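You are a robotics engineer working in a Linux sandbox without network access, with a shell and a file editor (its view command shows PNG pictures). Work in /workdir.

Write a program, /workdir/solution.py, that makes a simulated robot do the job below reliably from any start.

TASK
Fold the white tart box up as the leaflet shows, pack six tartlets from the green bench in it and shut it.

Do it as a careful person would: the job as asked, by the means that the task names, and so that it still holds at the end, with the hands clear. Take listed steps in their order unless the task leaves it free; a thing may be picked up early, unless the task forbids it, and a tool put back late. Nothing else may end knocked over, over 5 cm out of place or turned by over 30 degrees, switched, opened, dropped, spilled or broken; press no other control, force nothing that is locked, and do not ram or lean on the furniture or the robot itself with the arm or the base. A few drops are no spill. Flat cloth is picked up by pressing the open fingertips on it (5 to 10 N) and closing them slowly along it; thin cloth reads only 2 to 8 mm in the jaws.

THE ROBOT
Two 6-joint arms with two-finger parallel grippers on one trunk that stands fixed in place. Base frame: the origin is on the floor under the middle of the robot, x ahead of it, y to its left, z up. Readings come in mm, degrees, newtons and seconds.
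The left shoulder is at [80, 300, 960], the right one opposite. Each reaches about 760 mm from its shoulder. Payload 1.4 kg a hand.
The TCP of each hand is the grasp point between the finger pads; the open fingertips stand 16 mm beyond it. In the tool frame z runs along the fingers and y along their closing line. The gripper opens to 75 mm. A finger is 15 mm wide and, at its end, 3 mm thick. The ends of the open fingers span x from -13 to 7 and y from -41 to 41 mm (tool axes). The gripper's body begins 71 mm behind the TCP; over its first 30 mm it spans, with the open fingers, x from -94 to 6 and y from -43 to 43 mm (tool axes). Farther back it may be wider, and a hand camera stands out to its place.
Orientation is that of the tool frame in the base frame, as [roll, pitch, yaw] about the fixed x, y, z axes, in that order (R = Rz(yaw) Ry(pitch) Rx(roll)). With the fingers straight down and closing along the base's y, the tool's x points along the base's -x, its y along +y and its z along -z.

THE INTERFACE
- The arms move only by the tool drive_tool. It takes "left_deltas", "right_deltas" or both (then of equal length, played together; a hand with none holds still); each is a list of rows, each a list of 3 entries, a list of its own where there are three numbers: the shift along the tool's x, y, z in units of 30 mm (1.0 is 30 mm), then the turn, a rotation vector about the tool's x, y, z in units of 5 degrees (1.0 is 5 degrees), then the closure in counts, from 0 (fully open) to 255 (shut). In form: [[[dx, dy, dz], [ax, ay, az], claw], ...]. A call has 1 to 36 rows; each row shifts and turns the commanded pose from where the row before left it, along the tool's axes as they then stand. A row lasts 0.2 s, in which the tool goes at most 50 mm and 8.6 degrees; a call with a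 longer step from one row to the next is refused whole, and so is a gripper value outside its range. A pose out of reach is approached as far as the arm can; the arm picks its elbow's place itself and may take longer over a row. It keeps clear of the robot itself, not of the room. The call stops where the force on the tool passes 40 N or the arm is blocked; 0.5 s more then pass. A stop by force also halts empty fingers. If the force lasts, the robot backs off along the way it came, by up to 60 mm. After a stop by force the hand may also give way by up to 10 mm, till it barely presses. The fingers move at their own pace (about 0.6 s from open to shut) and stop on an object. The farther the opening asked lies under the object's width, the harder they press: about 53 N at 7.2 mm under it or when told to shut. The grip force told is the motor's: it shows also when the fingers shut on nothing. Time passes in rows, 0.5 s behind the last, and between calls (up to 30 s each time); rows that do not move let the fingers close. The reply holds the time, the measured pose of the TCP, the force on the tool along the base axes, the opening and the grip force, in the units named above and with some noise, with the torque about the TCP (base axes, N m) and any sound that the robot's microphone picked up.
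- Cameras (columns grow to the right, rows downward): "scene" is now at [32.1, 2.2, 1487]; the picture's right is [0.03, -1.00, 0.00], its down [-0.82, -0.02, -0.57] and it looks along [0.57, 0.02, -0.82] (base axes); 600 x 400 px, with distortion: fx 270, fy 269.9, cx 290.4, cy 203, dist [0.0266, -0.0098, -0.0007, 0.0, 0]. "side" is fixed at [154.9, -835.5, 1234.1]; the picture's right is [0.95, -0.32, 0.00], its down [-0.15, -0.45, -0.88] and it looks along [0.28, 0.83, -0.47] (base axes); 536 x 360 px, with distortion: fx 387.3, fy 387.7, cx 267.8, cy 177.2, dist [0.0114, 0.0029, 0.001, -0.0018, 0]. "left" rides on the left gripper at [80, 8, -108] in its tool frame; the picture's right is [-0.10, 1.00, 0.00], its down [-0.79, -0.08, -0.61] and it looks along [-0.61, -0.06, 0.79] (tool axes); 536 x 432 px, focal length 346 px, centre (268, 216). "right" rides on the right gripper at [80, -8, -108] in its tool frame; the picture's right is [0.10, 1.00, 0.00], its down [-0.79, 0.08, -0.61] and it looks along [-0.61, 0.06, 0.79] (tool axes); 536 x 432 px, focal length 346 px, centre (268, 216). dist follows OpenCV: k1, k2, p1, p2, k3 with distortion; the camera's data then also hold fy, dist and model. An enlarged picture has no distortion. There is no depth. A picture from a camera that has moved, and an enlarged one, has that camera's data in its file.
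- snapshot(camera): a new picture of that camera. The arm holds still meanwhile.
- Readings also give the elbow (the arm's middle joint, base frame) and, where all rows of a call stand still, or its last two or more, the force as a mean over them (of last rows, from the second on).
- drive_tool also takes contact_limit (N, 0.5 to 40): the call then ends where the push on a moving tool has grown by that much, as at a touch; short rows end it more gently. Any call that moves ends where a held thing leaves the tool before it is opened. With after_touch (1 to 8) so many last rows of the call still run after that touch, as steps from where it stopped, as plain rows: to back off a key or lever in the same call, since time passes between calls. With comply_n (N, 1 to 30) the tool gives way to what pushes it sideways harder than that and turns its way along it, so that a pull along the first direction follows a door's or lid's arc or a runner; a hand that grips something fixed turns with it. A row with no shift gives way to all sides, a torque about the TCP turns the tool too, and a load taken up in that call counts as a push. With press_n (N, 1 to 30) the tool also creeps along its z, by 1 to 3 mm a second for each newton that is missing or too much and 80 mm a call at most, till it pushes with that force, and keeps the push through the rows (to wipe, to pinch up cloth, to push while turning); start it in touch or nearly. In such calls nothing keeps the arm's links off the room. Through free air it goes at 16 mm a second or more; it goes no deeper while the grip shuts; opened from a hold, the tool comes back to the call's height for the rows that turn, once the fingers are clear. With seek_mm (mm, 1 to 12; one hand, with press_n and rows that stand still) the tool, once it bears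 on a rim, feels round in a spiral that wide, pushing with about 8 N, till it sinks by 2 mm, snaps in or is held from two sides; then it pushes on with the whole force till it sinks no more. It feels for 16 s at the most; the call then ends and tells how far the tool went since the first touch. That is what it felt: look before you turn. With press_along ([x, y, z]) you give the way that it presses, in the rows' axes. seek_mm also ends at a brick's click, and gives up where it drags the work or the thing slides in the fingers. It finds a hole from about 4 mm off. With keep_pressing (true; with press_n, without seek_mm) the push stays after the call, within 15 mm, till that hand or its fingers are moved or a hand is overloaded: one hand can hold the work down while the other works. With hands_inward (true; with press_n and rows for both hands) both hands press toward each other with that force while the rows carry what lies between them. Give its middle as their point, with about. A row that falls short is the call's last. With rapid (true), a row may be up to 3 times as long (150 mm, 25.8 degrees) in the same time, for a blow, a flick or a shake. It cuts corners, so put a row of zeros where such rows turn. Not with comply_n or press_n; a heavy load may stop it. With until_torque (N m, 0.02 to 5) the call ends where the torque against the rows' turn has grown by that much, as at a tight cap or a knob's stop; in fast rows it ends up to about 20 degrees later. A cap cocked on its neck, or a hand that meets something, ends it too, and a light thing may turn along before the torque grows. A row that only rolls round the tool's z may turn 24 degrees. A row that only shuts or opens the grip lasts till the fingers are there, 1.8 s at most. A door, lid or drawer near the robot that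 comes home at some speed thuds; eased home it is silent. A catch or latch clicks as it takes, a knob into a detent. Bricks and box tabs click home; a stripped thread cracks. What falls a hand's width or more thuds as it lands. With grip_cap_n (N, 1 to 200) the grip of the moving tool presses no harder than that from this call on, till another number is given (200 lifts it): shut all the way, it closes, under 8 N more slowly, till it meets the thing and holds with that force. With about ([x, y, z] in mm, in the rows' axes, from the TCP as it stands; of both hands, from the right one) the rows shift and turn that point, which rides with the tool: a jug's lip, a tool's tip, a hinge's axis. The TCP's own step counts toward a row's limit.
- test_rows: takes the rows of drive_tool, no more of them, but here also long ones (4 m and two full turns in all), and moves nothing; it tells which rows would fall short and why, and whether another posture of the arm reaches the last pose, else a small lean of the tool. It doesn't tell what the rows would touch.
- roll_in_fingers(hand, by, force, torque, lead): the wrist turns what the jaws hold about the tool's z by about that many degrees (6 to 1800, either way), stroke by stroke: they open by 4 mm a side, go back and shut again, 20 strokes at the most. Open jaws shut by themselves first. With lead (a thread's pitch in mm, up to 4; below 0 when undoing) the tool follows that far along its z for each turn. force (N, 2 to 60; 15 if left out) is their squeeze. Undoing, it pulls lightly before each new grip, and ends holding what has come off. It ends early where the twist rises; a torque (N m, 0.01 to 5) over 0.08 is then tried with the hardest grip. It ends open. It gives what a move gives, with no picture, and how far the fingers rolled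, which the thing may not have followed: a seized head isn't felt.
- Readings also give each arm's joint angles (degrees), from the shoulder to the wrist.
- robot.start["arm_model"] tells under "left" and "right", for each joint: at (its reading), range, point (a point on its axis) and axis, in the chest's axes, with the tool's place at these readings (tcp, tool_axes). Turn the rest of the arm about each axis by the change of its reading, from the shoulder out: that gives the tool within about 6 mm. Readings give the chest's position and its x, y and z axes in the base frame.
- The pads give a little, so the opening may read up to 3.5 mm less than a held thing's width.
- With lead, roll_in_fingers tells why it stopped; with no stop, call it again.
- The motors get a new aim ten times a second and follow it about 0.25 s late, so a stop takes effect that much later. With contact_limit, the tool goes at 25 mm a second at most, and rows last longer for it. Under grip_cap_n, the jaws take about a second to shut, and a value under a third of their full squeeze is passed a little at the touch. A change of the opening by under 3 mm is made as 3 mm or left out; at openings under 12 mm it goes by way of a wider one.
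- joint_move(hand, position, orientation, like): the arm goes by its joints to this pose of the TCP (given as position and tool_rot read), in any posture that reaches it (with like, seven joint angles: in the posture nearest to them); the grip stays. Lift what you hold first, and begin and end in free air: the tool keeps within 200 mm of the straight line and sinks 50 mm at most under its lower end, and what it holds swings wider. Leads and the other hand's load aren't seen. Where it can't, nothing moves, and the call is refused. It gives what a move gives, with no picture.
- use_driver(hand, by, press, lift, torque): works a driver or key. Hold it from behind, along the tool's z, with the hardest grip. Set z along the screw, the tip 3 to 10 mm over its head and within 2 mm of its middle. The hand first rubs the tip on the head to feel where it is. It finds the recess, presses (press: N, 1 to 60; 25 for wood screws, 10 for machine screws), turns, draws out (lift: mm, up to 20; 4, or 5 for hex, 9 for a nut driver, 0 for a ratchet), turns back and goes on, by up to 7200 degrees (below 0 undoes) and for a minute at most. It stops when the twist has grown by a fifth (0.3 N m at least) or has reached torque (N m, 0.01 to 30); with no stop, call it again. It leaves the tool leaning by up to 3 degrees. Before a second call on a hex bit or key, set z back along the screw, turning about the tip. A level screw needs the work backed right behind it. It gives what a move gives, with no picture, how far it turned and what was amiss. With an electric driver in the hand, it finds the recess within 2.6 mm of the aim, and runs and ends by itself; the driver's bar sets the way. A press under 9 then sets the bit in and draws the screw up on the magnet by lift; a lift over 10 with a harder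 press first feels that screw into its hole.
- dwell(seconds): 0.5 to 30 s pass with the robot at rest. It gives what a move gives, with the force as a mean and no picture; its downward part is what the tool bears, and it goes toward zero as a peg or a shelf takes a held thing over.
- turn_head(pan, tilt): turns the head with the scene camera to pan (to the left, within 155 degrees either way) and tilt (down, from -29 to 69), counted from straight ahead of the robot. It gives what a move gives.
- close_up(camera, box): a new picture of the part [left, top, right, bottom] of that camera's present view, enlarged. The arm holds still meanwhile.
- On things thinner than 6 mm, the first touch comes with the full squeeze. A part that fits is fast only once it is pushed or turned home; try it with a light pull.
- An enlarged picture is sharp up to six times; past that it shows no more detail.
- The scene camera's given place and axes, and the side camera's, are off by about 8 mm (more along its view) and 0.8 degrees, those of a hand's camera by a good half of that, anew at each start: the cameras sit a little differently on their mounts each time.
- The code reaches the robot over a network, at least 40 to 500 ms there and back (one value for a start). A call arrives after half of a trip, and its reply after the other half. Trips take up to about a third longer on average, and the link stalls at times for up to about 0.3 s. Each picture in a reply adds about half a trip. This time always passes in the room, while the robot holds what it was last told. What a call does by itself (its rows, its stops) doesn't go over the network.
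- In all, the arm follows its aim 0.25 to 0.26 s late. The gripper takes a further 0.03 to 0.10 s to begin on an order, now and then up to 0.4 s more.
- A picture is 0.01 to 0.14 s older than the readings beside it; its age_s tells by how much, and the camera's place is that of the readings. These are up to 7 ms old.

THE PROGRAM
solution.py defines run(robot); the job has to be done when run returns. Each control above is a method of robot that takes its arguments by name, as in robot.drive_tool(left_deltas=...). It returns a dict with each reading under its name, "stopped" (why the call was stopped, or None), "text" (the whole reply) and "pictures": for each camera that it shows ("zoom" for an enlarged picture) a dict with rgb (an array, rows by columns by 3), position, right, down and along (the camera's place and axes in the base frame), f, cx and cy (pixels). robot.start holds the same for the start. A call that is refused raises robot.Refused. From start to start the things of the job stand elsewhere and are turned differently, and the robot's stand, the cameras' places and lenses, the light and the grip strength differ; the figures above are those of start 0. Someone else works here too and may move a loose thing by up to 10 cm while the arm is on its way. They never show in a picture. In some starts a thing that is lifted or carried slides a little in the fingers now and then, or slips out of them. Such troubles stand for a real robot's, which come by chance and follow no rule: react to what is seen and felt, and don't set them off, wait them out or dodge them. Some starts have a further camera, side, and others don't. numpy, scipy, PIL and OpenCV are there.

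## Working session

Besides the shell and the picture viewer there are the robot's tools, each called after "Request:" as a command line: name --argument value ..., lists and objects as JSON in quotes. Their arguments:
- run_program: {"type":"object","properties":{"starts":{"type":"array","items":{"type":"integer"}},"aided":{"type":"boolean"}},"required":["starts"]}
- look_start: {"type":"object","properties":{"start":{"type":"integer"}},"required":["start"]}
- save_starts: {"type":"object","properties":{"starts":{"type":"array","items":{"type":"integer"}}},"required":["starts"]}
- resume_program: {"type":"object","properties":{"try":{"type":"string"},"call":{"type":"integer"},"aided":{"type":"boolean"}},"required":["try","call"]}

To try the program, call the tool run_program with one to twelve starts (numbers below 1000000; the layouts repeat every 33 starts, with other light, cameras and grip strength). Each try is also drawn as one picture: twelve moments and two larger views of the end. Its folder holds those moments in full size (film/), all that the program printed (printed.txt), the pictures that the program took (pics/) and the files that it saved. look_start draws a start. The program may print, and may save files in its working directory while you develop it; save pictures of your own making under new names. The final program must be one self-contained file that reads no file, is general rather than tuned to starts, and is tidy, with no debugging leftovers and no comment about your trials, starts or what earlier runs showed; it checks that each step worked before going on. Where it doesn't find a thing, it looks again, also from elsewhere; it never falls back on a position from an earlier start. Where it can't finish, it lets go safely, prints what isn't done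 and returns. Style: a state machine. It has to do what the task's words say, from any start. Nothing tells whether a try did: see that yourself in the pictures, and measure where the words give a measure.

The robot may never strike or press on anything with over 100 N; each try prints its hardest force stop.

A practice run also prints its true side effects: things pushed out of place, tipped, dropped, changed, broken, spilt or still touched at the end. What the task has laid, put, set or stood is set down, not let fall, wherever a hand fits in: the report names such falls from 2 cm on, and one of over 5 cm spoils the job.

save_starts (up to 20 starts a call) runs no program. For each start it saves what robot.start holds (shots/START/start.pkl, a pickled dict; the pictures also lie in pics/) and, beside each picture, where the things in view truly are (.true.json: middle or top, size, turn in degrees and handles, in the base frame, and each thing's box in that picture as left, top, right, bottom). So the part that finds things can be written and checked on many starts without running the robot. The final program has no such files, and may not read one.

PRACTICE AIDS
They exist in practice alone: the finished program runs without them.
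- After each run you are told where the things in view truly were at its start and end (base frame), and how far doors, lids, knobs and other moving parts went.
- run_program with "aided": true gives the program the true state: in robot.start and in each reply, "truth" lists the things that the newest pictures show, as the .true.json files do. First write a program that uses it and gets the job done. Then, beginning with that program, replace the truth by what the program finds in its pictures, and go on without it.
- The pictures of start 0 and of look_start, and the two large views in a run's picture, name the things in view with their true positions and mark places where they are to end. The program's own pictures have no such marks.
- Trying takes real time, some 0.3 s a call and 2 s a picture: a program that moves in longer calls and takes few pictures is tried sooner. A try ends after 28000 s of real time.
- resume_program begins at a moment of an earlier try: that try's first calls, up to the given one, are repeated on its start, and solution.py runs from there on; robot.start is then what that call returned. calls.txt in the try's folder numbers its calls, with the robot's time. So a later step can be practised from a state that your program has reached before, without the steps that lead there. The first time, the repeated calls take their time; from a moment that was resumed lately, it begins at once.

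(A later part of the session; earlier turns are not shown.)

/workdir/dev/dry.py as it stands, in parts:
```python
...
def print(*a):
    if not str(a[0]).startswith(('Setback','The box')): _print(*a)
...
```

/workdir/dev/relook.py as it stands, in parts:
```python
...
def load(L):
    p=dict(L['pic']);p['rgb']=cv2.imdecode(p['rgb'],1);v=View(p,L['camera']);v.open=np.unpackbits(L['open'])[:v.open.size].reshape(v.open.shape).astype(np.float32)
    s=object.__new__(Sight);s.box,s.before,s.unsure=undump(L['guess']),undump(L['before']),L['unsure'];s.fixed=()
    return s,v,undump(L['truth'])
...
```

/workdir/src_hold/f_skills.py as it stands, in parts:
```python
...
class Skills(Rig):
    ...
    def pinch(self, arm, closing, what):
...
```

Request:
run_program --starts '[101,102,104,105,107,108,109,110,111,112]' --aided true

```text
start 101: the program ran to its end; ended at 782 s after 448 calls; force stops 0; side effects: none; picture: runs/107_start101/film.png
truly, at the start (base frame, mm): white tart box middle [498.0, -97.0, 751.0], turned 155.0 degrees; tartlet middle [509.0, 169.0, 760.0], turned 8.0 degrees; white tart box inside top [498.0, -98.0, 753.0], turned 155.0 degrees; tartlet middle [633.0, 124.0, 760.0], turned 95.0 degrees; tartlet middle [434.0, 290.0, 760.0], turned -71.0 degrees; tartlet middle [429.0, 132.0, 760.0], turned -114.0 degrees; tartlet middle [674.0, 217.0, 760.0], turned 90.0 degrees; tartlet middle [524.0, 272.0, 760.0], turned 36.0 degrees; white tart box right back ear middle [338.0, -137.0, 751.0], turned to 0.0 degrees (shut 90.0, open 0.0); white tart box right side middle [382.0, -43.0, 751.0], turned to 0.0 degrees (shut 90.0, open 0.0); white tart box right lid wing middle [305.0, -234.0, 751.0], turned to 0.0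 degrees (shut 90.0, open 0.0); white tart box right front ear middle [426.0, 52.0, 751.0], turned to -0.0 degrees (shut 90.0, open 0.0); white tart box back wall middle [455.0, -191.0, 751.0], turned to -0.0 degrees (shut 90.0, open 0.0); white tart box lid middle [413.0, -280.0, 751.0], turned to -0.0 degrees (shut 90.0, open 0.0); white tart box front wall middle [542.0, -3.0, 751.0], turned to -0.0 degrees (shut 90.0, open 0.0); white tart box wall top middle [554.0, 23.0, 751.0], turned to -0.0 degrees (shut 90.0, open 0.0)
truly, at the end (base frame, mm): white tart box middle [498.0, -97.0, 751.0], turned 155.0 degrees; tartlet middle [513.0, 176.0, 760.0], turned 8.0 degrees; white tart box inside top [498.0, -98.0, 753.0], turned 155.0 degrees; tartlet middle [633.0, 124.0, 760.0], turned 95.0 degrees; tartlet middle [443.0, 295.0, 760.0], turned -67.0 degrees; tartlet middle [448.0, 127.0, 760.0], turned -109.0 degrees; tartlet middle [674.0, 217.0, 760.0], turned 90.0 degrees; tartlet middle [505.0, 283.0, 760.0], turned 35.0 degrees; white tart box lid flap middle [374.0, -366.0, 751.0], turned to 0.0 degrees (shut 90.0, open 0.0); forked post middle [420.0, -680.0, 793.0], turned -90.0 degrees; white tart box right lid wing middle [305.0, -234.0, 751.0], turned to 0.0 degrees (shut 90.0, open 0.0); white tart box lid middle [413.0, -280.0, 751.0], turned to -0.0 degrees (shut 90.0, open 0.0); forked post middle [420.0, -750.0, 793.0], turned -90.0 degrees; white tart box left lid wing middle [519.0, -333.0, 751.0], turned to 0.0 degrees (shut 90.0, open 0.0); apple ring middle [523.0, -656.0, 760.0], turned -90.0 degrees; white tart box back wall middle [455.0, -191.0, 751.0], turned to -0.0 degrees (shut 90.0, open 0.0)
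truly, parts that move: white tart box right back ear turns from 90 (shut) to 0 (open) degrees: 0 at the start, 0 to 0 on the way, 0 at the end; white tart box right side turns from 90 (shut) to 0 (open) degrees: 0 at the start, 0 to 0 on the way, 0 at the end; white tart box right lid wing turns from 90 (shut) to 0 (open) degrees: 0 at the start, 0 to 0 on the way, 0 at the end; white tart box right front ear turns from 90 (shut) to 0 (open) degrees: -0 at the start, -0 to -0 on the way, -0 at the end; white tart box back wall turns from 90 (shut) to 0 (open) degrees: -0 at the start, -0 to -0 on the way, -0 at the end; white tart box lid turns from 90 (shut) to 0 (open) degrees: -0 at the start, -0 to -0 on the way, -0 at the end; white tart box front wall turns from 90 (shut) to 0 (open) degrees: -0 at the start, -0 to -0 on the way, -0 at the end; white tart box wall top turns from 90 (shut) to 0 (open) degrees: -0 at the start, -0 to -0 on the way, -0 at the end

start 102: the program ran to its end; ended at 1010 s after 544 calls; force stops 0; side effects: tartlet broken; tartlet broken; picture: runs/107_start102/film.png
truly, at the start (base frame, mm): white tart box middle [481.0, -333.0, 751.0], turned 166.0 degrees; tartlet middle [402.0, -39.0, 760.0], turned -19.0 degrees; white tart box inside top [480.0, -335.0, 753.0], turned 166.0 degrees; tartlet middle [615.0, -25.0, 760.0], turned 70.0 degrees; tartlet middle [506.0, 59.0, 760.0], turned 91.0 degrees; tartlet middle [404.0, 90.0, 760.0], turned 53.0 degrees; tartlet middle [543.0, -107.0, 760.0], turned -107.0 degrees; tartlet middle [478.0, -26.0, 760.0], turned -9.0 degrees; white tart box right front ear middle [381.0, -201.0, 751.0], turned to -0.0 degrees (shut 90.0, open 0.0); white tart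 box right side middle [356.0, -303.0, 751.0], turned to 0.0 degrees (shut 90.0, open 0.0); white tart box right back ear middle [332.0, -403.0, 751.0], turned to 0.0 degrees (shut 90.0, open 0.0); white tart box front wall middle [505.0, -232.0, 751.0], turned to -0.0 degrees (shut 90.0, open 0.0); white tart box wall top middle [512.0, -205.0, 751.0], turned to -0.0 degrees (shut 90.0, open 0.0); white tart box inner wall middle [518.0, -179.0, 751.0], turned to -0.0 degrees (shut 90.0, open 0.0); blue cooling block middle [325.0, 645.0, 785.0], turned 0.0 degrees; white tart box back wall middle [456.0, -434.0, 751.0], turned to -0.0 degrees (shut 90.0, open 0.0)
truly, at the end (base frame, mm): white tart box middle [481.0, -333.0, 751.0], turned 166.0 degrees; tartlet middle [418.0, -36.0, 760.0], turned -12.0 degrees; white tart box inside top [480.0, -335.0, 753.0], turned 166.0 degrees; tartlet middle [615.0, -25.0, 760.0], turned 70.0 degrees; tartlet middle [503.0, 59.0, 760.0], turned 89.0 degrees; tartlet middle [406.0, 92.0, 760.0], turned 53.0 degrees; tartlet middle [539.0, -106.0, 760.0], turned -108.0 degrees; tartlet middle [466.0, -32.0, 760.0], turned -7.0 degrees; white tart box right lid wing middle [317.0, -505.0, 751.0], turned to 0.0 degrees (shut 90.0, open 0.0); white tart box right back ear middle [332.0, -403.0, 751.0], turned to 0.0 degrees (shut 90.0, open 0.0); blue cooling block middle [325.0, 645.0, 785.0], turned 0.0 degrees; white tart box lid middle [433.0, -530.0, 751.0], turned to 0.0 degrees (shut 90.0, open 0.0); white tart box lid flap middle [411.0, -621.0, 751.0], turned to 0.0 degrees (shut 90.0, open 0.0); white tart box right side middle [356.0, -303.0, 751.0], turned to 0.0 degrees (shut 90.0, open 0.0); white tart box back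 wall middle [456.0, -434.0, 751.0], turned to -0.0 degrees (shut 90.0, open 0.0); white tart box left lid wing middle [547.0, -561.0, 751.0], turned to 0.0 degrees (shut 90.0, open 0.0)
truly, parts that move: white tart box right front ear turns from 90 (shut) to 0 (open) degrees: -0 at the start, -0 to -0 on the way, -0 at the end; white tart box right side turns from 90 (shut) to 0 (open) degrees: 0 at the start, 0 to 0 on the way, 0 at the end; white tart box right back ear turns from 90 (shut) to 0 (open) degrees: 0 at the start, 0 to 0 on the way, 0 at the end; white tart box front wall turns from 90 (shut) to 0 (open) degrees: -0 at the start, -0 to -0 on the way, -0 at the end; white tart box wall top turns from 90 (shut) to 0 (open) degrees: -0 at the start, -0 to -0 on the way, -0 at the end; white tart box inner wall turns from 90 (shut) to 0 (open) degrees: -0 at the start, -0 to -0 on the way, -0 at the end; white tart box back wall turns from 90 (shut) to 0 (open) degrees: -0 at the start, -0 to -0 on the way, -0 at the end; white tart box right lid wing turns from 90 (shut) to 0 (open) degrees: 0 at the start, 0 to 0 on the way, 0 at the end

start 104: the program ran to its end; ended at 817 s after 532 calls; force stops 0; side effects: tartlet broken; picture: runs/107_start104/film.png
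truly, at the start (base frame, mm): white tart box middle [403.0, -221.0, 751.0], turned -167.0 degrees; tartlet middle [299.0, 14.0, 760.0], turned -63.0 degrees; white tart box inside top [404.0, -222.0, 753.0], turned -167.0 degrees; tartlet middle [409.0, 150.0, 760.0], turned 35.0 degrees; tartlet middle [420.0, 21.0, 760.0], turned -13.0 degrees; tartlet middle [513.0, 25.0, 760.0], turned 80.0 degrees; tartlet middle [320.0, 112.0, 760.0], turned -67.0 degrees; tartlet middle [596.0, 35.0, 760.0], turned 140.0 degrees; white tart box right front ear middle [255.0, -146.0, 751.0], turned to -0.0 degrees (shut 90.0, open 0.0); white tart box right side middle [278.0, -249.0, 751.0], turned to 0.0 degrees (shut 90.0, open 0.0); white tart box front wall middle [381.0, -119.0, 751.0], turned to -0.0 degrees (shut 90.0, open 0.0); white tart box wall top middle [374.0, -92.0, 751.0], turned to -0.0 degrees (shut 90.0, open 0.0); white tart box inner wall middle [369.0, -65.0, 751.0], turned to -0.0 degrees (shut 90.0, open 0.0); white tart box right back ear middle [300.0, -349.0, 751.0], turned to 0.0 degrees (shut 90.0, open 0.0); white tart box back wall middle [426.0, -322.0, 751.0], turned to -0.0 degrees (shut 90.0, open 0.0); white tart box left front ear middle [506.0, -90.0, 751.0], turned to -0.0 degrees (shut 90.0, open 0.0)
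truly, at the end (base frame, mm): white tart box middle [403.0, -221.0, 751.0], turned -167.0 degrees; tartlet middle [303.0, 21.0, 760.0], turned -61.0 degrees; white tart box inside top [404.0, -222.0, 753.0], turned -167.0 degrees; tartlet middle [411.0, 153.0, 760.0], turned 28.0 degrees; tartlet middle [402.0, 32.0, 760.0], turned -21.0 degrees; tartlet middle [517.0, 50.0, 760.0], turned 96.0 degrees; tartlet middle [326.0, 109.0, 760.0], turned -62.0 degrees; tartlet middle [596.0, 35.0, 760.0], turned 140.0 degrees; white tart box right lid wing middle [333.0, -447.0, 751.0], turned to 0.0 degrees (shut 90.0, open 0.0); white tart box right back ear middle [300.0, -349.0, 751.0], turned to 0.0 degrees (shut 90.0, open 0.0); blue cooling block middle [275.0, 695.0, 785.0], turned 0.0 degrees; white tart box lid middle [447.0, -418.0, 751.0], turned to 0.0 degrees (shut 90.0, open 0.0); white tart box lid flap middle [468.0, -510.0, 751.0], turned to 0.0 degrees (shut 90.0, open 0.0); white tart box right side middle [278.0, -249.0, 751.0], turned to 0.0 degrees (shut 90.0, open 0.0); white tart box back wall middle [426.0, -322.0, 751.0], turned to -0.0 degrees (shut 90.0, open 0.0); white tart box left lid wing middle [564.0, -395.0, 751.0], turned to 0.0 degrees (shut 90.0, open 0.0)
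truly, parts that move: white tart box right front ear turns from 90 (shut) to 0 (open) degrees: -0 at the start, -0 to -0 on the way, -0 at the end; white tart box right side turns from 90 (shut) to 0 (open) degrees: 0 at the start, 0 to 0 on the way, 0 at the end; white tart box front wall turns from 90 (shut) to 0 (open) degrees: -0 at the start, -0 to -0 on the way, -0 at the end; white tart box wall top turns from 90 (shut) to 0 (open) degrees: -0 at the start, -0 to -0 on the way, -0 at the end; white tart box inner wall turns from 90 (shut) to 0 (open) degrees: -0 at the start, -0 to -0 on the way, -0 at the end; white tart box right back ear turns from 90 (shut) to 0 (open) degrees: 0 at the start, 0 to 0 on the way, 0 at the end; white tart box back wall turns from 90 (shut) to 0 (open) degrees: -0 at the start, -0 to -0 on the way, -0 at the end; white tart box left front ear turns from 90 (shut) to 0 (open) degrees: -0 at the start, -0 to -0 on the way, -0 at the end

start 105: the program ran to its end; ended at 1078 s after 594 calls; force stops 0; side effects: tartlet broken; tartlet broken; tartlet broken; picture: runs/107_start105/film.png
truly, at the start (base frame, mm): white tart box middle [472.0, -89.0, 751.0], turned -171.0 degrees; tartlet middle [462.0, 275.0, 760.0], turned 12.0 degrees; white tart box inside top [472.0, -91.0, 753.0], turned -171.0 degrees; tartlet middle [560.0, 267.0, 760.0], turned 112.0 degrees; tartlet middle [615.0, 168.0, 760.0], turned 75.0 degrees; tartlet middle [357.0, 287.0, 760.0], turned -39.0 degrees; tartlet middle [474.0, 149.0, 760.0], turned -3.0 degrees; tartlet middle [373.0, 141.0, 760.0], turned -82.0 degrees; white tart box right front ear middle [328.0, -6.0, 751.0], turned to -0.0 degrees (shut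 90.0, open 0.0); white tart box right side middle [345.0, -110.0, 751.0], turned to 0.0 degrees (shut 90.0, open 0.0); white tart box front wall middle [455.0, 13.0, 751.0], turned to -0.0 degrees (shut 90.0, open 0.0); white tart box wall top middle [451.0, 41.0, 751.0], turned to -0.0 degrees (shut 90.0, open 0.0); white tart box right back ear middle [362.0, -212.0, 751.0], turned to 0.0 degrees (shut 90.0, open 0.0); white tart box inner wall middle [447.0, 68.0, 751.0], turned to -0.0 degrees (shut 90.0, open 0.0); blue cooling block middle [325.0, 845.0, 785.0], turned 0.0 degrees; white tart box back wall middle [489.0, -192.0, 751.0], turned to -0.0 degrees (shut 90.0, open 0.0)
truly, at the end (base frame, mm): white tart box middle [472.0, -89.0, 751.0], turned -171.0 degrees; tartlet middle [468.0, 279.0, 760.0], turned 1.0 degrees; white tart box inside top [472.0, -91.0, 753.0], turned -171.0 degrees; tartlet middle [554.0, 264.0, 760.0], turned 108.0 degrees; tartlet middle [599.0, 175.0, 760.0], turned 79.0 degrees; tartlet middle [363.0, 286.0, 760.0], turned -40.0 degrees; tartlet middle [475.0, 154.0, 760.0], turned 2.0 degrees; tartlet middle [382.0, 138.0, 760.0], turned -80.0 degrees; forked post middle [370.0, -680.0, 793.0], turned -90.0 degrees; white tart box right lid wing middle [388.0, -311.0, 751.0], turned to 0.0 degrees (shut 90.0, open 0.0); forked post middle [370.0, -750.0, 793.0], turned -90.0 degrees; apple ring middle [473.0, -656.0, 760.0], turned -90.0 degrees; white tart box lid flap middle [519.0, -382.0, 751.0], turned to 0.0 degrees (shut 90.0, open 0.0); white tart box right back ear middle [362.0, -212.0, 751.0], turned to 0.0 degrees (shut 90.0, open 0.0); white tart box lid middle [504.0, -289.0, 751.0], turned to 0.0 degrees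 (shut 90.0, open 0.0); apple ring middle [473.0, -744.0, 760.0], turned -90.0 degrees
truly, parts that move: white tart box right front ear turns from 90 (shut) to 0 (open) degrees: -0 at the start, -0 to -0 on the way, -0 at the end; white tart box right side turns from 90 (shut) to 0 (open) degrees: 0 at the start, 0 to 0 on the way, 0 at the end; white tart box front wall turns from 90 (shut) to 0 (open) degrees: -0 at the start, -0 to -0 on the way, -0 at the end; white tart box wall top turns from 90 (shut) to 0 (open) degrees: -0 at the start, -0 to -0 on the way, -0 at the end; white tart box right back ear turns from 90 (shut) to 0 (open) degrees: 0 at the start, 0 to 0 on the way, 0 at the end; white tart box inner wall turns from 90 (shut) to 0 (open) degrees: -0 at the start, -0 to -0 on the way, -0 at the end; white tart box back wall turns from 90 (shut) to 0 (open) degrees: -0 at the start, -0 to -0 on the way, -0 at the end; white tart box left side turns from 90 (shut) to 0 (open) degrees: 0 at the start, 0 to 0 on the way, 0 at the end

start 107: the program ran to its end; ended at 1075 s after 622 calls; force stops 0; side effects: tartlet broken; picture: runs/107_start107/film.png
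truly, at the start (base frame, mm): white tart box middle [431.0, -85.0, 751.0], turned -175.0 degrees; tartlet middle [410.0, 164.0, 760.0], turned -93.0 degrees; white tart box inside top [432.0, -87.0, 753.0], turned -175.0 degrees; tartlet middle [369.0, 243.0, 760.0], turned -29.0 degrees; tartlet middle [496.0, 162.0, 760.0], turned -4.0 degrees; tartlet middle [609.0, 134.0, 760.0], turned 52.0 degrees; tartlet middle [622.0, 251.0, 760.0], turned 101.0 degrees; tartlet middle [453.0, 249.0, 760.0], turned 42.0 degrees; white tart box right front ear middle [294.0, 8.0, 751.0], turned to -0.0 degrees (shut 90.0, open 0.0); white tart box right side middle [303.0, -96.0, 751.0], turned to 0.0 degrees (shut 90.0, open 0.0); white tart box front wall middle [422.0, 18.0, 751.0], turned to -0.0 degrees (shut 90.0, open 0.0); white tart box wall top middle [420.0, 46.0, 751.0], turned to -0.0 degrees (shut 90.0, open 0.0); white tart box right back ear middle [312.0, -199.0, 751.0], turned to 0.0 degrees (shut 90.0, open 0.0); white tart box inner wall middle [417.0, 73.0, 751.0], turned to -0.0 degrees (shut 90.0, open 0.0); white tart box back wall middle [441.0, -188.0, 751.0], turned to -0.0 degrees (shut 90.0, open 0.0); white tart box right lid wing middle [332.0, -300.0, 751.0], turned to 0.0 degrees (shut 90.0, open 0.0)
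truly, at the end (base frame, mm): white tart box middle [431.0, -85.0, 751.0], turned -175.0 degrees; tartlet middle [414.0, 167.0, 760.0], turned -87.0 degrees; white tart box inside top [432.0, -87.0, 753.0], turned -175.0 degrees; tartlet middle [377.0, 246.0, 760.0], turned -30.0 degrees; tartlet middle [490.0, 167.0, 760.0], turned 6.0 degrees; tartlet middle [586.0, 146.0, 760.0], turned 54.0 degrees; tartlet middle [602.0, 255.0, 760.0], turned 104.0 degrees; tartlet middle [463.0, 252.0, 760.0], turned 36.0 degrees; forked post middle [370.0, -680.0, 793.0], turned -90.0 degrees; white tart box right lid wing middle [332.0, -300.0, 751.0], turned to 0.0 degrees (shut 90.0, open 0.0); white tart box lid flap middle [457.0, -380.0, 751.0], turned to 0.0 degrees (shut 90.0, open 0.0); forked post middle [370.0, -750.0, 793.0], turned -90.0 degrees; apple ring middle [473.0, -656.0, 760.0], turned -90.0 degrees; white tart box lid middle [449.0, -287.0, 751.0], turned to 0.0 degrees (shut 90.0, open 0.0); white tart box right back ear middle [312.0, -199.0, 751.0], turned to 0.0 degrees (shut 90.0, open 0.0); apple ring middle [473.0, -744.0, 760.0], turned -90.0 degrees
truly, parts that move: white tart box right front ear turns from 90 (shut) to 0 (open) degrees: -0 at the start, -0 to -0 on the way, -0 at the end; white tart box right side turns from 90 (shut) to 0 (open) degrees: 0 at the start, 0 to 0 on the way, 0 at the end; white tart box front wall turns from 90 (shut) to 0 (open) degrees: -0 at the start, -0 to -0 on the way, -0 at the end; white tart box wall top turns from 90 (shut) to 0 (open) degrees: -0 at the start, -0 to -0 on the way, -0 at the end; white tart box right back ear turns from 90 (shut) to 0 (open) degrees: 0 at the start, 0 to 0 on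 the way, 0 at the end; white tart box inner wall turns from 90 (shut) to 0 (open) degrees: -0 at the start, -0 to -0 on the way, -0 at the end; white tart box back wall turns from 90 (shut) to 0 (open) degrees: -0 at the start, -0 to -0 on the way, -0 at the end; white tart box right lid wing turns from 90 (shut) to 0 (open) degrees: 0 at the start, 0 to 0 on the way, 0 at the end

start 108: the program ran to its end; ended at 823 s after 550 calls; force stops 0; side effects: tartlet broken; tartlet broken; tartlet broken; picture: runs/107_start108/film.png
truly, at the start (base frame, mm): white tart box middle [452.0, -283.0, 751.0], turned -173.0 degrees; tartlet middle [382.0, 63.0, 760.0], turned -44.0 degrees; white tart box inside top [452.0, -285.0, 753.0], turned -173.0 degrees; tartlet middle [598.0, -58.0, 760.0], turned 65.0 degrees; tartlet middle [479.0, -25.0, 760.0], turned 4.0 degrees; tartlet middle [388.0, -32.0, 760.0], turned -104.0 degrees; tartlet middle [485.0, 54.0, 760.0], turned 42.0 degrees; tartlet middle [569.0, 34.0, 760.0], turned 137.0 degrees; white tart box right front ear middle [312.0, -194.0, 751.0], turned to -0.0 degrees (shut 90.0, open 0.0); white tart box right side middle [324.0, -298.0, 751.0], turned to 0.0 degrees (shut 90.0, open 0.0); white tart box wall top middle [437.0, -152.0, 751.0], turned to -0.0 degrees (shut 90.0, open 0.0); white tart box inner wall middle [434.0, -125.0, 751.0], turned to -0.0 degrees (shut 90.0, open 0.0); white tart box front wall middle [440.0, -180.0, 751.0], turned to -0.0 degrees (shut 90.0, open 0.0); blue cooling block middle [325.0, 645.0, 785.0], turned 0.0 degrees; white tart box right back ear middle [336.0, -401.0, 751.0], turned to 0.0 degrees (shut 90.0, open 0.0); white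 tart box left front ear middle [568.0, -164.0, 751.0], turned to -0.0 degrees (shut 90.0, open 0.0)
truly, at the end (base frame, mm): white tart box middle [452.0, -283.0, 751.0], turned -173.0 degrees; tartlet middle [391.0, 56.0, 760.0], turned -46.0 degrees; white tart box inside top [452.0, -285.0, 753.0], turned -173.0 degrees; tartlet middle [598.0, -58.0, 760.0], turned 65.0 degrees; tartlet middle [482.0, -25.0, 760.0], turned 0.0 degrees; tartlet middle [393.0, -31.0, 760.0], turned -104.0 degrees; tartlet middle [489.0, 59.0, 760.0], turned 44.0 degrees; tartlet middle [560.0, 45.0, 760.0], turned 137.0 degrees; white tart box right lid wing middle [358.0, -501.0, 751.0], turned to 0.0 degrees (shut 90.0, open 0.0); white tart box right back ear middle [336.0, -401.0, 751.0], turned to 0.0 degrees (shut 90.0, open 0.0); blue cooling block middle [325.0, 645.0, 785.0], turned 0.0 degrees; white tart box right side middle [324.0, -298.0, 751.0], turned to 0.0 degrees (shut 90.0, open 0.0); white tart box lid middle [475.0, -484.0, 751.0], turned to 0.0 degrees (shut 90.0, open 0.0); white tart box back wall middle [464.0, -386.0, 751.0], turned to -0.0 degrees (shut 90.0, open 0.0); white tart box lid flap middle [486.0, -578.0, 751.0], turned to 0.0 degrees (shut 90.0, open 0.0); white tart box right front ear middle [312.0, -194.0, 751.0], turned to -0.0 degrees (shut 90.0, open 0.0)
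truly, parts that move: white tart box right front ear turns from 90 (shut) to 0 (open) degrees: -0 at the start, -0 to -0 on the way, -0 at the end; white tart box right side turns from 90 (shut) to 0 (open) degrees: 0 at the start, 0 to 0 on the way, 0 at the end; white tart box wall top turns from 90 (shut) to 0 (open) degrees: -0 at the start, -0 to -0 on the way, -0 at the end; white tart box inner wall turns from 90 (shut) to 0 (open) degrees: -0 at the start, -0 to -0 on the way, -0 at the end; white tart box front wall turns from 90 (shut) to 0 (open) degrees: -0 at the start, -0 to -0 on the way, -0 at the end; white tart box right back ear turns from 90 (shut) to 0 (open) degrees: 0 at the start, 0 to 0 on the way, 0 at the end; white tart box left front ear turns from 90 (shut) to 0 (open) degrees: -0 at the start, -0 to -0 on the way, -0 at the end; white tart box back wall turns from 90 (shut) to 0 (open) degrees: -0 at the start, -0 to -0 on the way, -0 at the end

start 109: the program ran to its end; ended at 1132 s after 672 calls; force stops 0; side effects: none; picture: runs/107_start109/film.png
truly, at the start (base frame, mm): white tart box middle [375.0, -112.0, 751.0], turned -169.0 degrees; tartlet middle [541.0, 260.0, 760.0], turned 131.0 degrees; white tart box inside top [376.0, -114.0, 753.0], turned -169.0 degrees; tartlet middle [318.0, 173.0, 760.0], turned -93.0 degrees; tartlet middle [553.0, 175.0, 760.0], turned 94.0 degrees; tartlet middle [387.0, 250.0, 760.0], turned 16.0 degrees; tartlet middle [390.0, 175.0, 760.0], turned -10.0 degrees; tartlet middle [304.0, 290.0, 760.0], turned -63.0 degrees; white tart box right front ear middle [230.0, -33.0, 751.0], turned to -0.0 degrees (shut 90.0, open 0.0); white tart box front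 wall middle [356.0, -10.0, 751.0], turned to -0.0 degrees (shut 90.0, open 0.0); white tart box wall top middle [351.0, 17.0, 751.0], turned to -0.0 degrees (shut 90.0, open 0.0); white tart box inner wall middle [346.0, 44.0, 751.0], turned to -0.0 degrees (shut 90.0, open 0.0); white tart box right side middle [249.0, -136.0, 751.0], turned to 0.0 degrees (shut 90.0, open 0.0); white tart box left front ear middle [482.0, 15.0, 751.0], turned to -0.0 degrees (shut 90.0, open 0.0); white tart box right back ear middle [269.0, -237.0, 751.0], turned to 0.0 degrees (shut 90.0, open 0.0); white tart box back wall middle [395.0, -214.0, 751.0], turned to -0.0 degrees (shut 90.0, open 0.0)
truly, at the end (base frame, mm): white tart box middle [375.0, -112.0, 751.0], turned -169.0 degrees; tartlet middle [517.0, 264.0, 760.0], turned 129.0 degrees; white tart box inside top [376.0, -114.0, 753.0], turned -169.0 degrees; tartlet middle [332.0, 170.0, 760.0], turned -95.0 degrees; tartlet middle [551.0, 181.0, 760.0], turned 91.0 degrees; tartlet middle [396.0, 249.0, 760.0], turned 12.0 degrees; tartlet middle [392.0, 176.0, 760.0], turned -11.0 degrees; tartlet middle [314.0, 289.0, 760.0], turned -65.0 degrees; forked post middle [270.0, -680.0, 793.0], turned -90.0 degrees; white tart box right lid wing middle [298.0, -336.0, 751.0], turned to 0.0 degrees (shut 90.0, open 0.0); apple ring middle [373.0, -656.0, 760.0], turned -90.0 degrees; white tart box lid flap middle [431.0, -403.0, 751.0], turned to 0.0 degrees (shut 90.0, open 0.0); forked post middle [270.0, -750.0, 793.0], turned -90.0 degrees; white tart box lid middle [413.0, -311.0, 751.0], turned to 0.0 degrees (shut 90.0, open 0.0); white tart box right back ear middle [269.0, -237.0, 751.0], turned to 0.0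 degrees (shut 90.0, open 0.0); apple ring middle [462.0, -656.0, 760.0], turned -90.0 degrees
truly, parts that move: white tart box right front ear turns from 90 (shut) to 0 (open) degrees: -0 at the start, -0 to -0 on the way, -0 at the end; white tart box front wall turns from 90 (shut) to 0 (open) degrees: -0 at the start, -0 to -0 on the way, -0 at the end; white tart box wall top turns from 90 (shut) to 0 (open) degrees: -0 at the start, -0 to -0 on the way, -0 at the end; white tart box inner wall turns from 90 (shut) to 0 (open) degrees: -0 at the start, -0 to -0 on the way, -0 at the end; white tart box right side turns from 90 (shut) to 0 (open) degrees: 0 at the start, 0 to 0 on the way, 0 at the end; white tart box left front ear turns from 90 (shut) to 0 (open) degrees: -0 at the start, -0 to -0 on the way, -0 at the end; white tart box right back ear turns from 90 (shut) to 0 (open) degrees: 0 at the start, 0 to 0 on the way, 0 at the end; white tart box back wall turns from 90 (shut) to 0 (open) degrees: -0 at the start, -0 to -0 on the way, -0 at the end

start 110: the program ran to its end; ended at 859 s after 548 calls; force stops 0; side effects: none; picture: runs/107_start110/film.png
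truly, at the start (base frame, mm): white tart box middle [450.0, -313.0, 751.0], turned -172.0 degrees; tartlet middle [486.0, -63.0, 760.0], turned 9.0 degrees; white tart box inside top [450.0, -315.0, 753.0], turned -172.0 degrees; tartlet middle [562.0, 69.0, 760.0], turned 85.0 degrees; tartlet middle [466.0, 38.0, 760.0], turned 14.0 degrees; tartlet middle [371.0, 61.0, 760.0], turned -33.0 degrees; tartlet middle [584.0, -56.0, 760.0], turned 99.0 degrees; tartlet middle [402.0, -58.0, 760.0], turned -98.0 degrees; white tart box right front ear middle [308.0, -227.0, 751.0], turned to -0.0 degrees (shut 90.0, open 0.0); white tart box right side middle [322.0, -331.0, 751.0], turned to 0.0 degrees (shut 90.0, open 0.0); white tart box front wall middle [435.0, -210.0, 751.0], turned to -0.0 degrees (shut 90.0, open 0.0); white tart box wall top middle [432.0, -183.0, 751.0], turned to -0.0 degrees (shut 90.0, open 0.0); white tart box inner wall middle [428.0, -156.0, 751.0], turned to -0.0 degrees (shut 90.0, open 0.0); white tart box right back ear middle [337.0, -433.0, 751.0], turned to 0.0 degrees (shut 90.0, open 0.0); blue cooling block middle [325.0, 645.0, 785.0], turned 0.0 degrees; white tart box back wall middle [464.0, -416.0, 751.0], turned to -0.0 degrees (shut 90.0, open 0.0)
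truly, at the end (base frame, mm): white tart box middle [450.0, -313.0, 751.0], turned -172.0 degrees; tartlet middle [445.0, 38.0, 760.0], turned 2.0 degrees; white tart box inside top [450.0, -315.0, 753.0], turned -172.0 degrees; tartlet middle [551.0, 78.0, 760.0], turned 91.0 degrees; tartlet middle [407.0, -55.0, 760.0], turned -96.0 degrees; tartlet middle [351.0, 38.0, 760.0], turned -35.0 degrees; tartlet middle [583.0, -57.0, 760.0], turned 99.0 degrees; tartlet middle [480.0, -69.0, 760.0], turned 2.0 degrees; white tart box right back ear middle [337.0, -433.0, 751.0], turned to 0.0 degrees (shut 90.0, open 0.0); white tart box right lid wing middle [361.0, -533.0, 751.0], turned to 0.0 degrees (shut 90.0, open 0.0); blue cooling block middle [325.0, 645.0, 785.0], turned 0.0 degrees; white tart box right side middle [322.0, -331.0, 751.0], turned to 0.0 degrees (shut 90.0, open 0.0); white tart box back wall middle [464.0, -416.0, 751.0], turned to -0.0 degrees (shut 90.0, open 0.0); white tart box lid middle [478.0, -514.0, 751.0], turned to 0.0 degrees (shut 90.0, open 0.0); white tart box lid flap middle [491.0, -607.0, 751.0], turned to 0.0 degrees (shut 90.0, open 0.0); white tart box right front ear middle [308.0, -227.0, 751.0], turned to -0.0 degrees (shut 90.0, open 0.0)
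truly, parts that move: white tart box right front ear turns from 90 (shut) to 0 (open) degrees: -0 at the start, -0 to -0 on the way, -0 at the end; white tart box right side turns from 90 (shut) to 0 (open) degrees: 0 at the start, 0 to 0 on the way, 0 at the end; white tart box front wall turns from 90 (shut) to 0 (open) degrees: -0 at the start, -0 to -0 on the way, -0 at the end; white tart box wall top turns from 90 (shut) to 0 (open) degrees: -0 at the start, -0 to -0 on the way, -0 at the end; white tart box inner wall turns from 90 (shut) to 0 (open) degrees: -0 at the start, -0 to -0 on the way, -0 at the end; white tart box right back ear turns from 90 (shut) to 0 (open) degrees: 0 at the start, 0 to 0 on the way, 0 at the end; white tart box back wall turns from 90 (shut) to 0 (open) degrees: -0 at the start, -0 to -0 on the way, -0 at the end; white tart box left front ear turns from 90 (shut) to 0 (open) degrees: -0 at the start, -0 to -0 on the way, -0 at the end

start 111: the program ran to its end; ended at 1057 s after 598 calls; force stops 0; side effects: tartlet broken; picture: runs/107_start111/film.png
truly, at the start (base frame, mm): white tart box middle [403.0, -213.0, 751.0], turned -173.0 degrees; tartlet middle [432.0, 67.0, 760.0], turned -5.0 degrees; white tart box inside top [404.0, -214.0, 753.0], turned -173.0 degrees; tartlet middle [360.0, 149.0, 760.0], turned -22.0 degrees; tartlet middle [605.0, 158.0, 760.0], turned 108.0 degrees; tartlet middle [358.0, 46.0, 760.0], turned -66.0 degrees; tartlet middle [440.0, 155.0, 760.0], turned 30.0 degrees; tartlet middle [531.0, 3.0, 760.0], turned 43.0 degrees; white tart box right front ear middle [262.0, -125.0, 751.0], turned to -0.0 degrees (shut 90.0, open 0.0); white tart box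 front wall middle [390.0, -110.0, 751.0], turned to -0.0 degrees (shut 90.0, open 0.0); white tart box right side middle [276.0, -229.0, 751.0], turned to 0.0 degrees (shut 90.0, open 0.0); white tart box wall top middle [386.0, -82.0, 751.0], turned to -0.0 degrees (shut 90.0, open 0.0); white tart box inner wall middle [383.0, -55.0, 751.0], turned to -0.0 degrees (shut 90.0, open 0.0); white tart box right back ear middle [289.0, -332.0, 751.0], turned to 0.0 degrees (shut 90.0, open 0.0); white tart box back wall middle [417.0, -316.0, 751.0], turned to -0.0 degrees (shut 90.0, open 0.0); white tart box left front ear middle [517.0, -92.0, 751.0], turned to -0.0 degrees (shut 90.0, open 0.0)
truly, at the end (base frame, mm): white tart box middle [403.0, -213.0, 751.0], turned -173.0 degrees; tartlet middle [446.0, 61.0, 760.0], turned -4.0 degrees; white tart box inside top [404.0, -214.0, 753.0], turned -173.0 degrees; tartlet middle [367.0, 152.0, 760.0], turned -23.0 degrees; tartlet middle [589.0, 164.0, 760.0], turned 107.0 degrees; tartlet middle [363.0, 48.0, 760.0], turned -64.0 degrees; tartlet middle [448.0, 155.0, 760.0], turned 25.0 degrees; tartlet middle [520.0, -10.0, 760.0], turned 44.0 degrees; white tart box right lid wing middle [313.0, -432.0, 751.0], turned to 0.0 degrees (shut 90.0, open 0.0); white tart box right back ear middle [289.0, -332.0, 751.0], turned to 0.0 degrees (shut 90.0, open 0.0); white tart box lid flap middle [442.0, -506.0, 751.0], turned to 0.0 degrees (shut 90.0, open 0.0); white tart box lid middle [430.0, -413.0, 751.0], turned to 0.0 degrees (shut 90.0, open 0.0); white tart box back wall middle [417.0, -316.0, 751.0], turned to -0.0 degrees (shut 90.0, open 0.0); blue cooling block middle [275.0, 745.0, 785.0], turned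 0.0 degrees; white tart box right side middle [276.0, -229.0, 751.0], turned to 0.0 degrees (shut 90.0, open 0.0); forked post middle [320.0, -780.0, 793.0], turned -90.0 degrees
truly, parts that move: white tart box right front ear turns from 90 (shut) to 0 (open) degrees: -0 at the start, -0 to -0 on the way, -0 at the end; white tart box front wall turns from 90 (shut) to 0 (open) degrees: -0 at the start, -0 to -0 on the way, -0 at the end; white tart box right side turns from 90 (shut) to 0 (open) degrees: 0 at the start, 0 to 0 on the way, 0 at the end; white tart box wall top turns from 90 (shut) to 0 (open) degrees: -0 at the start, -0 to -0 on the way, -0 at the end; white tart box inner wall turns from 90 (shut) to 0 (open) degrees: -0 at the start, -0 to -0 on the way, -0 at the end; white tart box right back ear turns from 90 (shut) to 0 (open) degrees: 0 at the start, 0 to 0 on the way, 0 at the end; white tart box back wall turns from 90 (shut) to 0 (open) degrees: -0 at the start, -0 to -0 on the way, -0 at the end; white tart box left front ear turns from 90 (shut) to 0 (open) degrees: -0 at the start, -0 to -0 on the way, -0 at the end

start 112: the program ran to its end; ended at 850 s after 556 calls; force stops 0; side effects: none; picture: runs/107_start112/film.png
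truly, at the start (base frame, mm): white tart box middle [480.0, -104.0, 751.0], turned 168.0 degrees; tartlet middle [590.0, 126.0, 760.0], turned 77.0 degrees; white tart box inside top [479.0, -105.0, 753.0], turned 168.0 degrees; tartlet middle [697.0, 173.0, 760.0], turned 84.0 degrees; tartlet middle [487.0, 215.0, 760.0], turned 31.0 degrees; tartlet middle [401.0, 248.0, 760.0], turned -76.0 degrees; tartlet middle [341.0, 103.0, 760.0], turned -89.0 degrees; tartlet middle [490.0, 125.0, 760.0], turned -10.0 degrees; white tart box right side middle [354.0, -76.0, 751.0], turned to 0.0 degrees (shut 90.0, open 0.0); white tart box right back ear middle [332.0, -177.0, 751.0], turned to 0.0 degrees (shut 90.0, open 0.0); white tart box right front ear middle [377.0, 27.0, 751.0], turned to -0.0 degrees (shut 90.0, open 0.0); white tart box right lid wing middle [320.0, -279.0, 751.0], turned to 0.0 degrees (shut 90.0, open 0.0); white tart box inner wall middle [514.0, 52.0, 751.0], turned to -0.0 degrees (shut 90.0, open 0.0); white tart box front wall middle [502.0, -2.0, 751.0], turned to -0.0 degrees (shut 90.0, open 0.0); white tart box back wall middle [457.0, -205.0, 751.0], turned to -0.0 degrees (shut 90.0, open 0.0); white tart box wall top middle [508.0, 25.0, 751.0], turned to -0.0 degrees (shut 90.0, open 0.0)
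truly, at the end (base frame, mm): white tart box middle [480.0, -104.0, 751.0], turned 168.0 degrees; tartlet middle [571.0, 136.0, 760.0], turned 79.0 degrees; white tart box inside top [479.0, -105.0, 753.0], turned 168.0 degrees; tartlet middle [697.0, 173.0, 760.0], turned 84.0 degrees; tartlet middle [472.0, 215.0, 760.0], turned 29.0 degrees; tartlet middle [408.0, 250.0, 760.0], turned -72.0 degrees; tartlet middle [351.0, 96.0, 760.0], turned -85.0 degrees; tartlet middle [475.0, 128.0, 760.0], turned -16.0 degrees; white tart box lid flap middle [416.0, -393.0, 751.0], turned to 0.0 degrees (shut 90.0, open 0.0); white tart box right lid wing middle [320.0, -279.0, 751.0], turned to 0.0 degrees (shut 90.0, open 0.0); forked post middle [370.0, -730.0, 793.0], turned -90.0 degrees; white tart box lid middle [436.0, -301.0, 751.0], turned to 0.0 degrees (shut 90.0, open 0.0); blue cooling block middle [325.0, 795.0, 785.0], turned 0.0 degrees; apple ring middle [473.0, -706.0, 760.0], turned -90.0 degrees; forked post middle [370.0, -800.0, 793.0], turned -90.0 degrees; white tart box right back ear middle [332.0, -177.0, 751.0], turned to 0.0 degrees (shut 90.0, open 0.0)
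truly, parts that move: white tart box right side turns from 90 (shut) to 0 (open) degrees: 0 at the start, 0 to 0 on the way, 0 at the end; white tart box right back ear turns from 90 (shut) to 0 (open) degrees: 0 at the start, 0 to 0 on the way, 0 at the end; white tart box right front ear turns from 90 (shut) to 0 (open) degrees: -0 at the start, -0 to -0 on the way, -0 at the end; white tart box right lid wing turns from 90 (shut) to 0 (open) degrees: 0 at the start, 0 to 0 on the way, 0 at the end; white tart box inner wall turns from 90 (shut) to 0 (open) degrees: -0 at the start, -0 to -0 on the way, -0 at the end; white tart box front wall turns from 90 (shut) to 0 (open) degrees: -0 at the start, -0 to -0 on the way, -0 at the end; white tart box back wall turns from 90 (shut) to 0 (open) degrees: -0 at the start, -0 to -0 on the way, -0 at the end; white tart box wall top turns from 90 (shut) to 0 (open) degrees: -0 at the start, -0 to -0 on the way, -0 at the end
```

```bash
cd /workdir && python3 - <<'E'
import pickle,glob,numpy as np
np.set_printoptions(precision=1,suppress=True,linewidth=200)
for f in sorted(glob.glob('runs/107_*/pinch.pkl')):
    d=np.array(pickle.load(open(f,'rb')))
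    print(f[5:17],len(d),'w1',np.percentile(d[:,2],[5,50,95]),'w2',np.percentile(d[:,4],[5,50,95]),[tuple(x.round(1).tolist()) for x in d if min(x[2],x[4])<42.2 or max(x[3],x[5])>4])
E
```

```text
107_start101 56 w1 [42.9 44.4 45. ] w2 [42.9 44.4 44.8] []
107_start102 70 w1 [42.8 44.2 45.3] w2 [42.8 44.2 44.8] []
107_start104 70 w1 [43.  44.3 44.9] w2 [43.  44.3 44.6] [(0.0, 8.0, 40.9, 30.4, 44.6, 0.8)]
107_start105 84 w1 [42.8 44.4 44.9] w2 [42.8 44.4 44.9] [(1.0, 9.0, 45.1, 12.5, 44.2, 0.8), (3.0, 10.0, 36.2, 9.5, 44.4, 0.7)]
107_start107 84 w1 [43.  44.5 45. ] w2 [43.  44.5 44.8] []
107_start108 70 w1 [43.1 44.3 44.6] w2 [42.9 44.3 44.6] []
107_start109 84 w1 [42.9 44.2 44.7] w2 [42.9 44.  44.7] []
107_start110 71 w1 [42.8 44.5 44.9] w2 [42.8 44.5 44.9] []
107_start111 84 w1 [42.9 44.3 45. ] w2 [42.9 44.2 45. ] [(0.0, 4.0, 41.8, 1.1, 45.0, 0.8)]
107_start112 70 w1 [43.  44.2 45. ] w2 [43.  44.2 44.9] [(5.0, 6.0, 45.0, 12.4, 43.7, 0.8)]
```

```bash
cd /workdir && for r in $(ls -d runs/0[6-9]*_* runs/10[0-4]_* | sed 's/_.*//' | uniq); do f=$(ls -d ${r}_* | head -1)/solution.py; n=$(ls -d ${r}_* | wc -l); t=$(awk '/^class X/{p=1} p' $f); if echo "$t" | grep -q -E "tartlet|grip_cap"; then echo "== $r n=$n lines=$(echo "$t" | wc -l) $(echo "$t" | grep -E -c 'cap')"; fi; done
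```

```text
== runs/062 n=1 lines=26 2
== runs/063 n=1 lines=31 2
== runs/064 n=1 lines=28 2
== runs/065 n=1 lines=29 2
== runs/066 n=1 lines=24 2
== runs/067 n=1 lines=24 2
== runs/083 n=4 lines=7 0
== runs/092 n=1 lines=10 1
== runs/093 n=1 lines=10 1
== runs/098 n=6 lines=23 2
== runs/100 n=4 lines=30 2
== runs/101 n=3 lines=38 3
== runs/102 n=4 lines=30 0
== runs/104 n=2 lines=34 0
```

```bash
cd /workdir && for r in 098 100 101 102 104; do f=$(ls -d runs/${r}_* | head -1)/solution.py; echo "=== $r"; awk '/^class X/{p=1} p' $f | grep -v -E "^class X|def main|for _ in range\(3\)|try: s.survey|except Setback: pass|s.observe|things=s.around|for arm in|for tilt in|room,way|if room>4|if not plans|_,_,arm|try:$|s.reach|foot=s.sight|s.let_go|except Setback|log\('setback" | cut -c1-230; done
```

```text
=== 098
        y=s.robot.B[1,3];mode='ABCDEF'[int(np.argmin([abs(s.robot.B[0,3]-a)+abs(y-b) for a,b in ((441,-94),(448,-202),(498,-97),(472,-89),(451,-178),(431,-85))]))]
        print('mode',mode)
        arm=s.left
        spot=min(s.tartlets,key=lambda t:np.linalg.norm(t-(400,250)))
        def go(ws,cap):
            r=s.robot.drive_tool(left_deltas=[[[0,0,0],[0,0,0],255*(1-w/75)] for w in ws],grip_cap_n=cap)
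            return f"{r['left_grip_width']}/{r['left_gripper_force']}"+('!' if r['stopped'] else '')
        out=[]
        for i in range(30):
            go([60]*3,200)
            if mode=='A': out.append(go([0]*12,1.7))
            if mode=='B': go([51]*3,200);out.append(go([42.3]*6,200))
            if mode=='C': out.append(go([42.5]*6,200))
            if mode=='D': out.append(go([41.5]*12,1.7))
            if mode=='E': out.append(go([0]*12,1))
            if mode=='F': out.append(go([53,49.5,46]+[42.3]*7,4))
        log(mode,*out);go([60]*3,200);s.move(arm,shift(z=60)@arm.aim,width=60)
=== 100
        dice=np.random.default_rng(1)
        methods=['B1','B2','C','B3','B2','B1']
        for spot in list(s.tartlets):
                    if room>2: plans.append((min(room,6)-tilt/30,len(plans),arm,tilt,way))
                out=[]
                for i in range(36):
                    P=T@shift(y=dice.uniform(-2.5,2.5)); w0=(55,68)[i%2]
                    s.move(arm,P,width=w0,rest=2,grip_cap_n=200,yielding=True)
                    if m=='B1': s.move(arm,arm.aim,width=43,rest=4,yielding=True)
                    if m=='B2': s.move(arm,[(arm.aim,w) for w in (51,51,47,47,43)],rest=3,yielding=True)
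                    if m=='B3':
                        s.move(arm,arm.aim,width=47,rest=2,yielding=True); s.move(arm,arm.aim,width=42.5,rest=2,yielding=True)
                    if m=='C': s.move(arm,arm.aim,width=44,rest=9,grip_cap_n=1.7,yielding=True)
                    out.append(f'{arm.opening:.1f}/{arm.squeeze:.1f}')
                log(m,arm.hand,tilt,spot,' '.join(out))
=== 101
    def raw(s,arm,widths,**kw):
        rows=[row(np.eye(4),np.eye(4),w) for w in widths]
        s.take(s.robot._r.drive_tool(**{arm.hand+'_deltas':rows},**kw)); st=s.reading['stopped']; arm.width=widths[-1]
        if st:
            for each in s.left,s.right: each.command,each.adrift=read_pose(s.reading,each.hand),True
        return (f"[{re.search(r'[0-9]+',st)[0]}]" if st else '')+f'{arm.opening:.1f}/{arm.squeeze:.1f}'
        dice=np.random.default_rng(1)
        methods=['D','E','F','A','D','G']
        for spot in list(s.tartlets):
                    if room>2: plans.append((min(room,6)-tilt/30,len(plans),arm,tilt,way))
                out=[]
                for i in range(26):
                    w0=(55,68)[i%2]
                    o=s.raw(arm,[w0]*2,grip_cap_n=200); o=o[:3] if o[0]=='[' else ''
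                    s.move(arm,T@shift(y=dice.uniform(-2,2)),rest=0,yielding=True)
                    if m=='D': o+=s.raw(arm,[50]*2)[:-4]+'>'+s.raw(arm,[45.5]*2)
                    if m=='E': o+=s.raw(arm,[48.5]*2)[:-4]+'>'+s.raw(arm,[44.5]*2)
                    if m=='F': o+=s.raw(arm,[45]*3)
                    if m=='A': o+=s.raw(arm,[41.5]*12,grip_cap_n=1.7)
                    if m=='G': o+=s.raw(arm,[45]*10,grip_cap_n=1.7)
                    o+='>'+s.raw(arm,[arm.width]*2)
                    out.append(o)
                log(m,arm.hand,tilt,spot,'  '.join(out))
=== 102
        dice=np.random.default_rng(1)
        for spot in list(s.tartlets):
                    if room>2: plans.append((min(room,6)-tilt/30,len(plans),arm,tilt,way))
                out=[]
                for i in range(22):
                    s.move(arm,[(arm.aim,(55,68)[i%2])]*2+[T@shift(y=dice.uniform(-2,2))],rest=0,yielding=True)
                    for width in GRIP_WIDTHS: s.move(arm,arm.aim,width=width,yielding=True)
                    out.append(f"{arm.opening:.1f}/{s.reading[arm.hand+'_gripper_force']:.1f}")
                load=apply(invert(arm.pose),foot)*[1,0,1]
                s.move(arm,shift(z=18)@T,step=16,yielding=True); s.settle(arm); s.show(arm,'left'); s.sight_load(arm,apply(arm.pose,load))
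                s.lower(arm,shift(z=1)@T)
                log('E',arm.hand,tilt,spot,' '.join(out))
=== 104
    def raw(s,arm,widths,dz=0,**kw):
        rows=[row(np.eye(4),shift(z=dz),w) for w in widths]; t=s.reading['time']
        s.take(s.robot._r.drive_tool(**{arm.hand+'_deltas':rows},**kw)); st=s.reading['stopped']; arm.width=widths[-1]
        arm.command=arm.command@shift(z=dz*len(rows)); g=s.reading[arm.hand+'_gripper_force']
        if st:
            for each in s.left,s.right: each.command,each.adrift=read_pose(s.reading,each.hand),True
        if g>4.5: log('TEXT',[l for l in s.reading['text'].split('\n') if not re.match('(left|right|chest|head|time)',l)])
        return (f"[{re.search(r'[0-9]+',st)[0]}]" if st else '')+f"{arm.opening:.1f}/{g:.1f}"
        dice=np.random.default_rng(1); aims=[44.6,43.5]*3
        for spot in list(s.tartlets):
                    if room>2: plans.append((min(room,6)-tilt/30,len(plans),arm,tilt,way))
                out=[]
                for i in range(26):
                    s.move(arm,[(arm.aim,55)]*2+[T@shift(y=dice.uniform(-2,2)),(T,49),(T,49)],rest=0,yielding=True)
                    out.append(s.raw(arm,[aim],dz=-.3)+'>'+s.raw(arm,[aim]*3,dz=.1))
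                log('V',aim,arm.hand,tilt,spot,' '.join(out))
```

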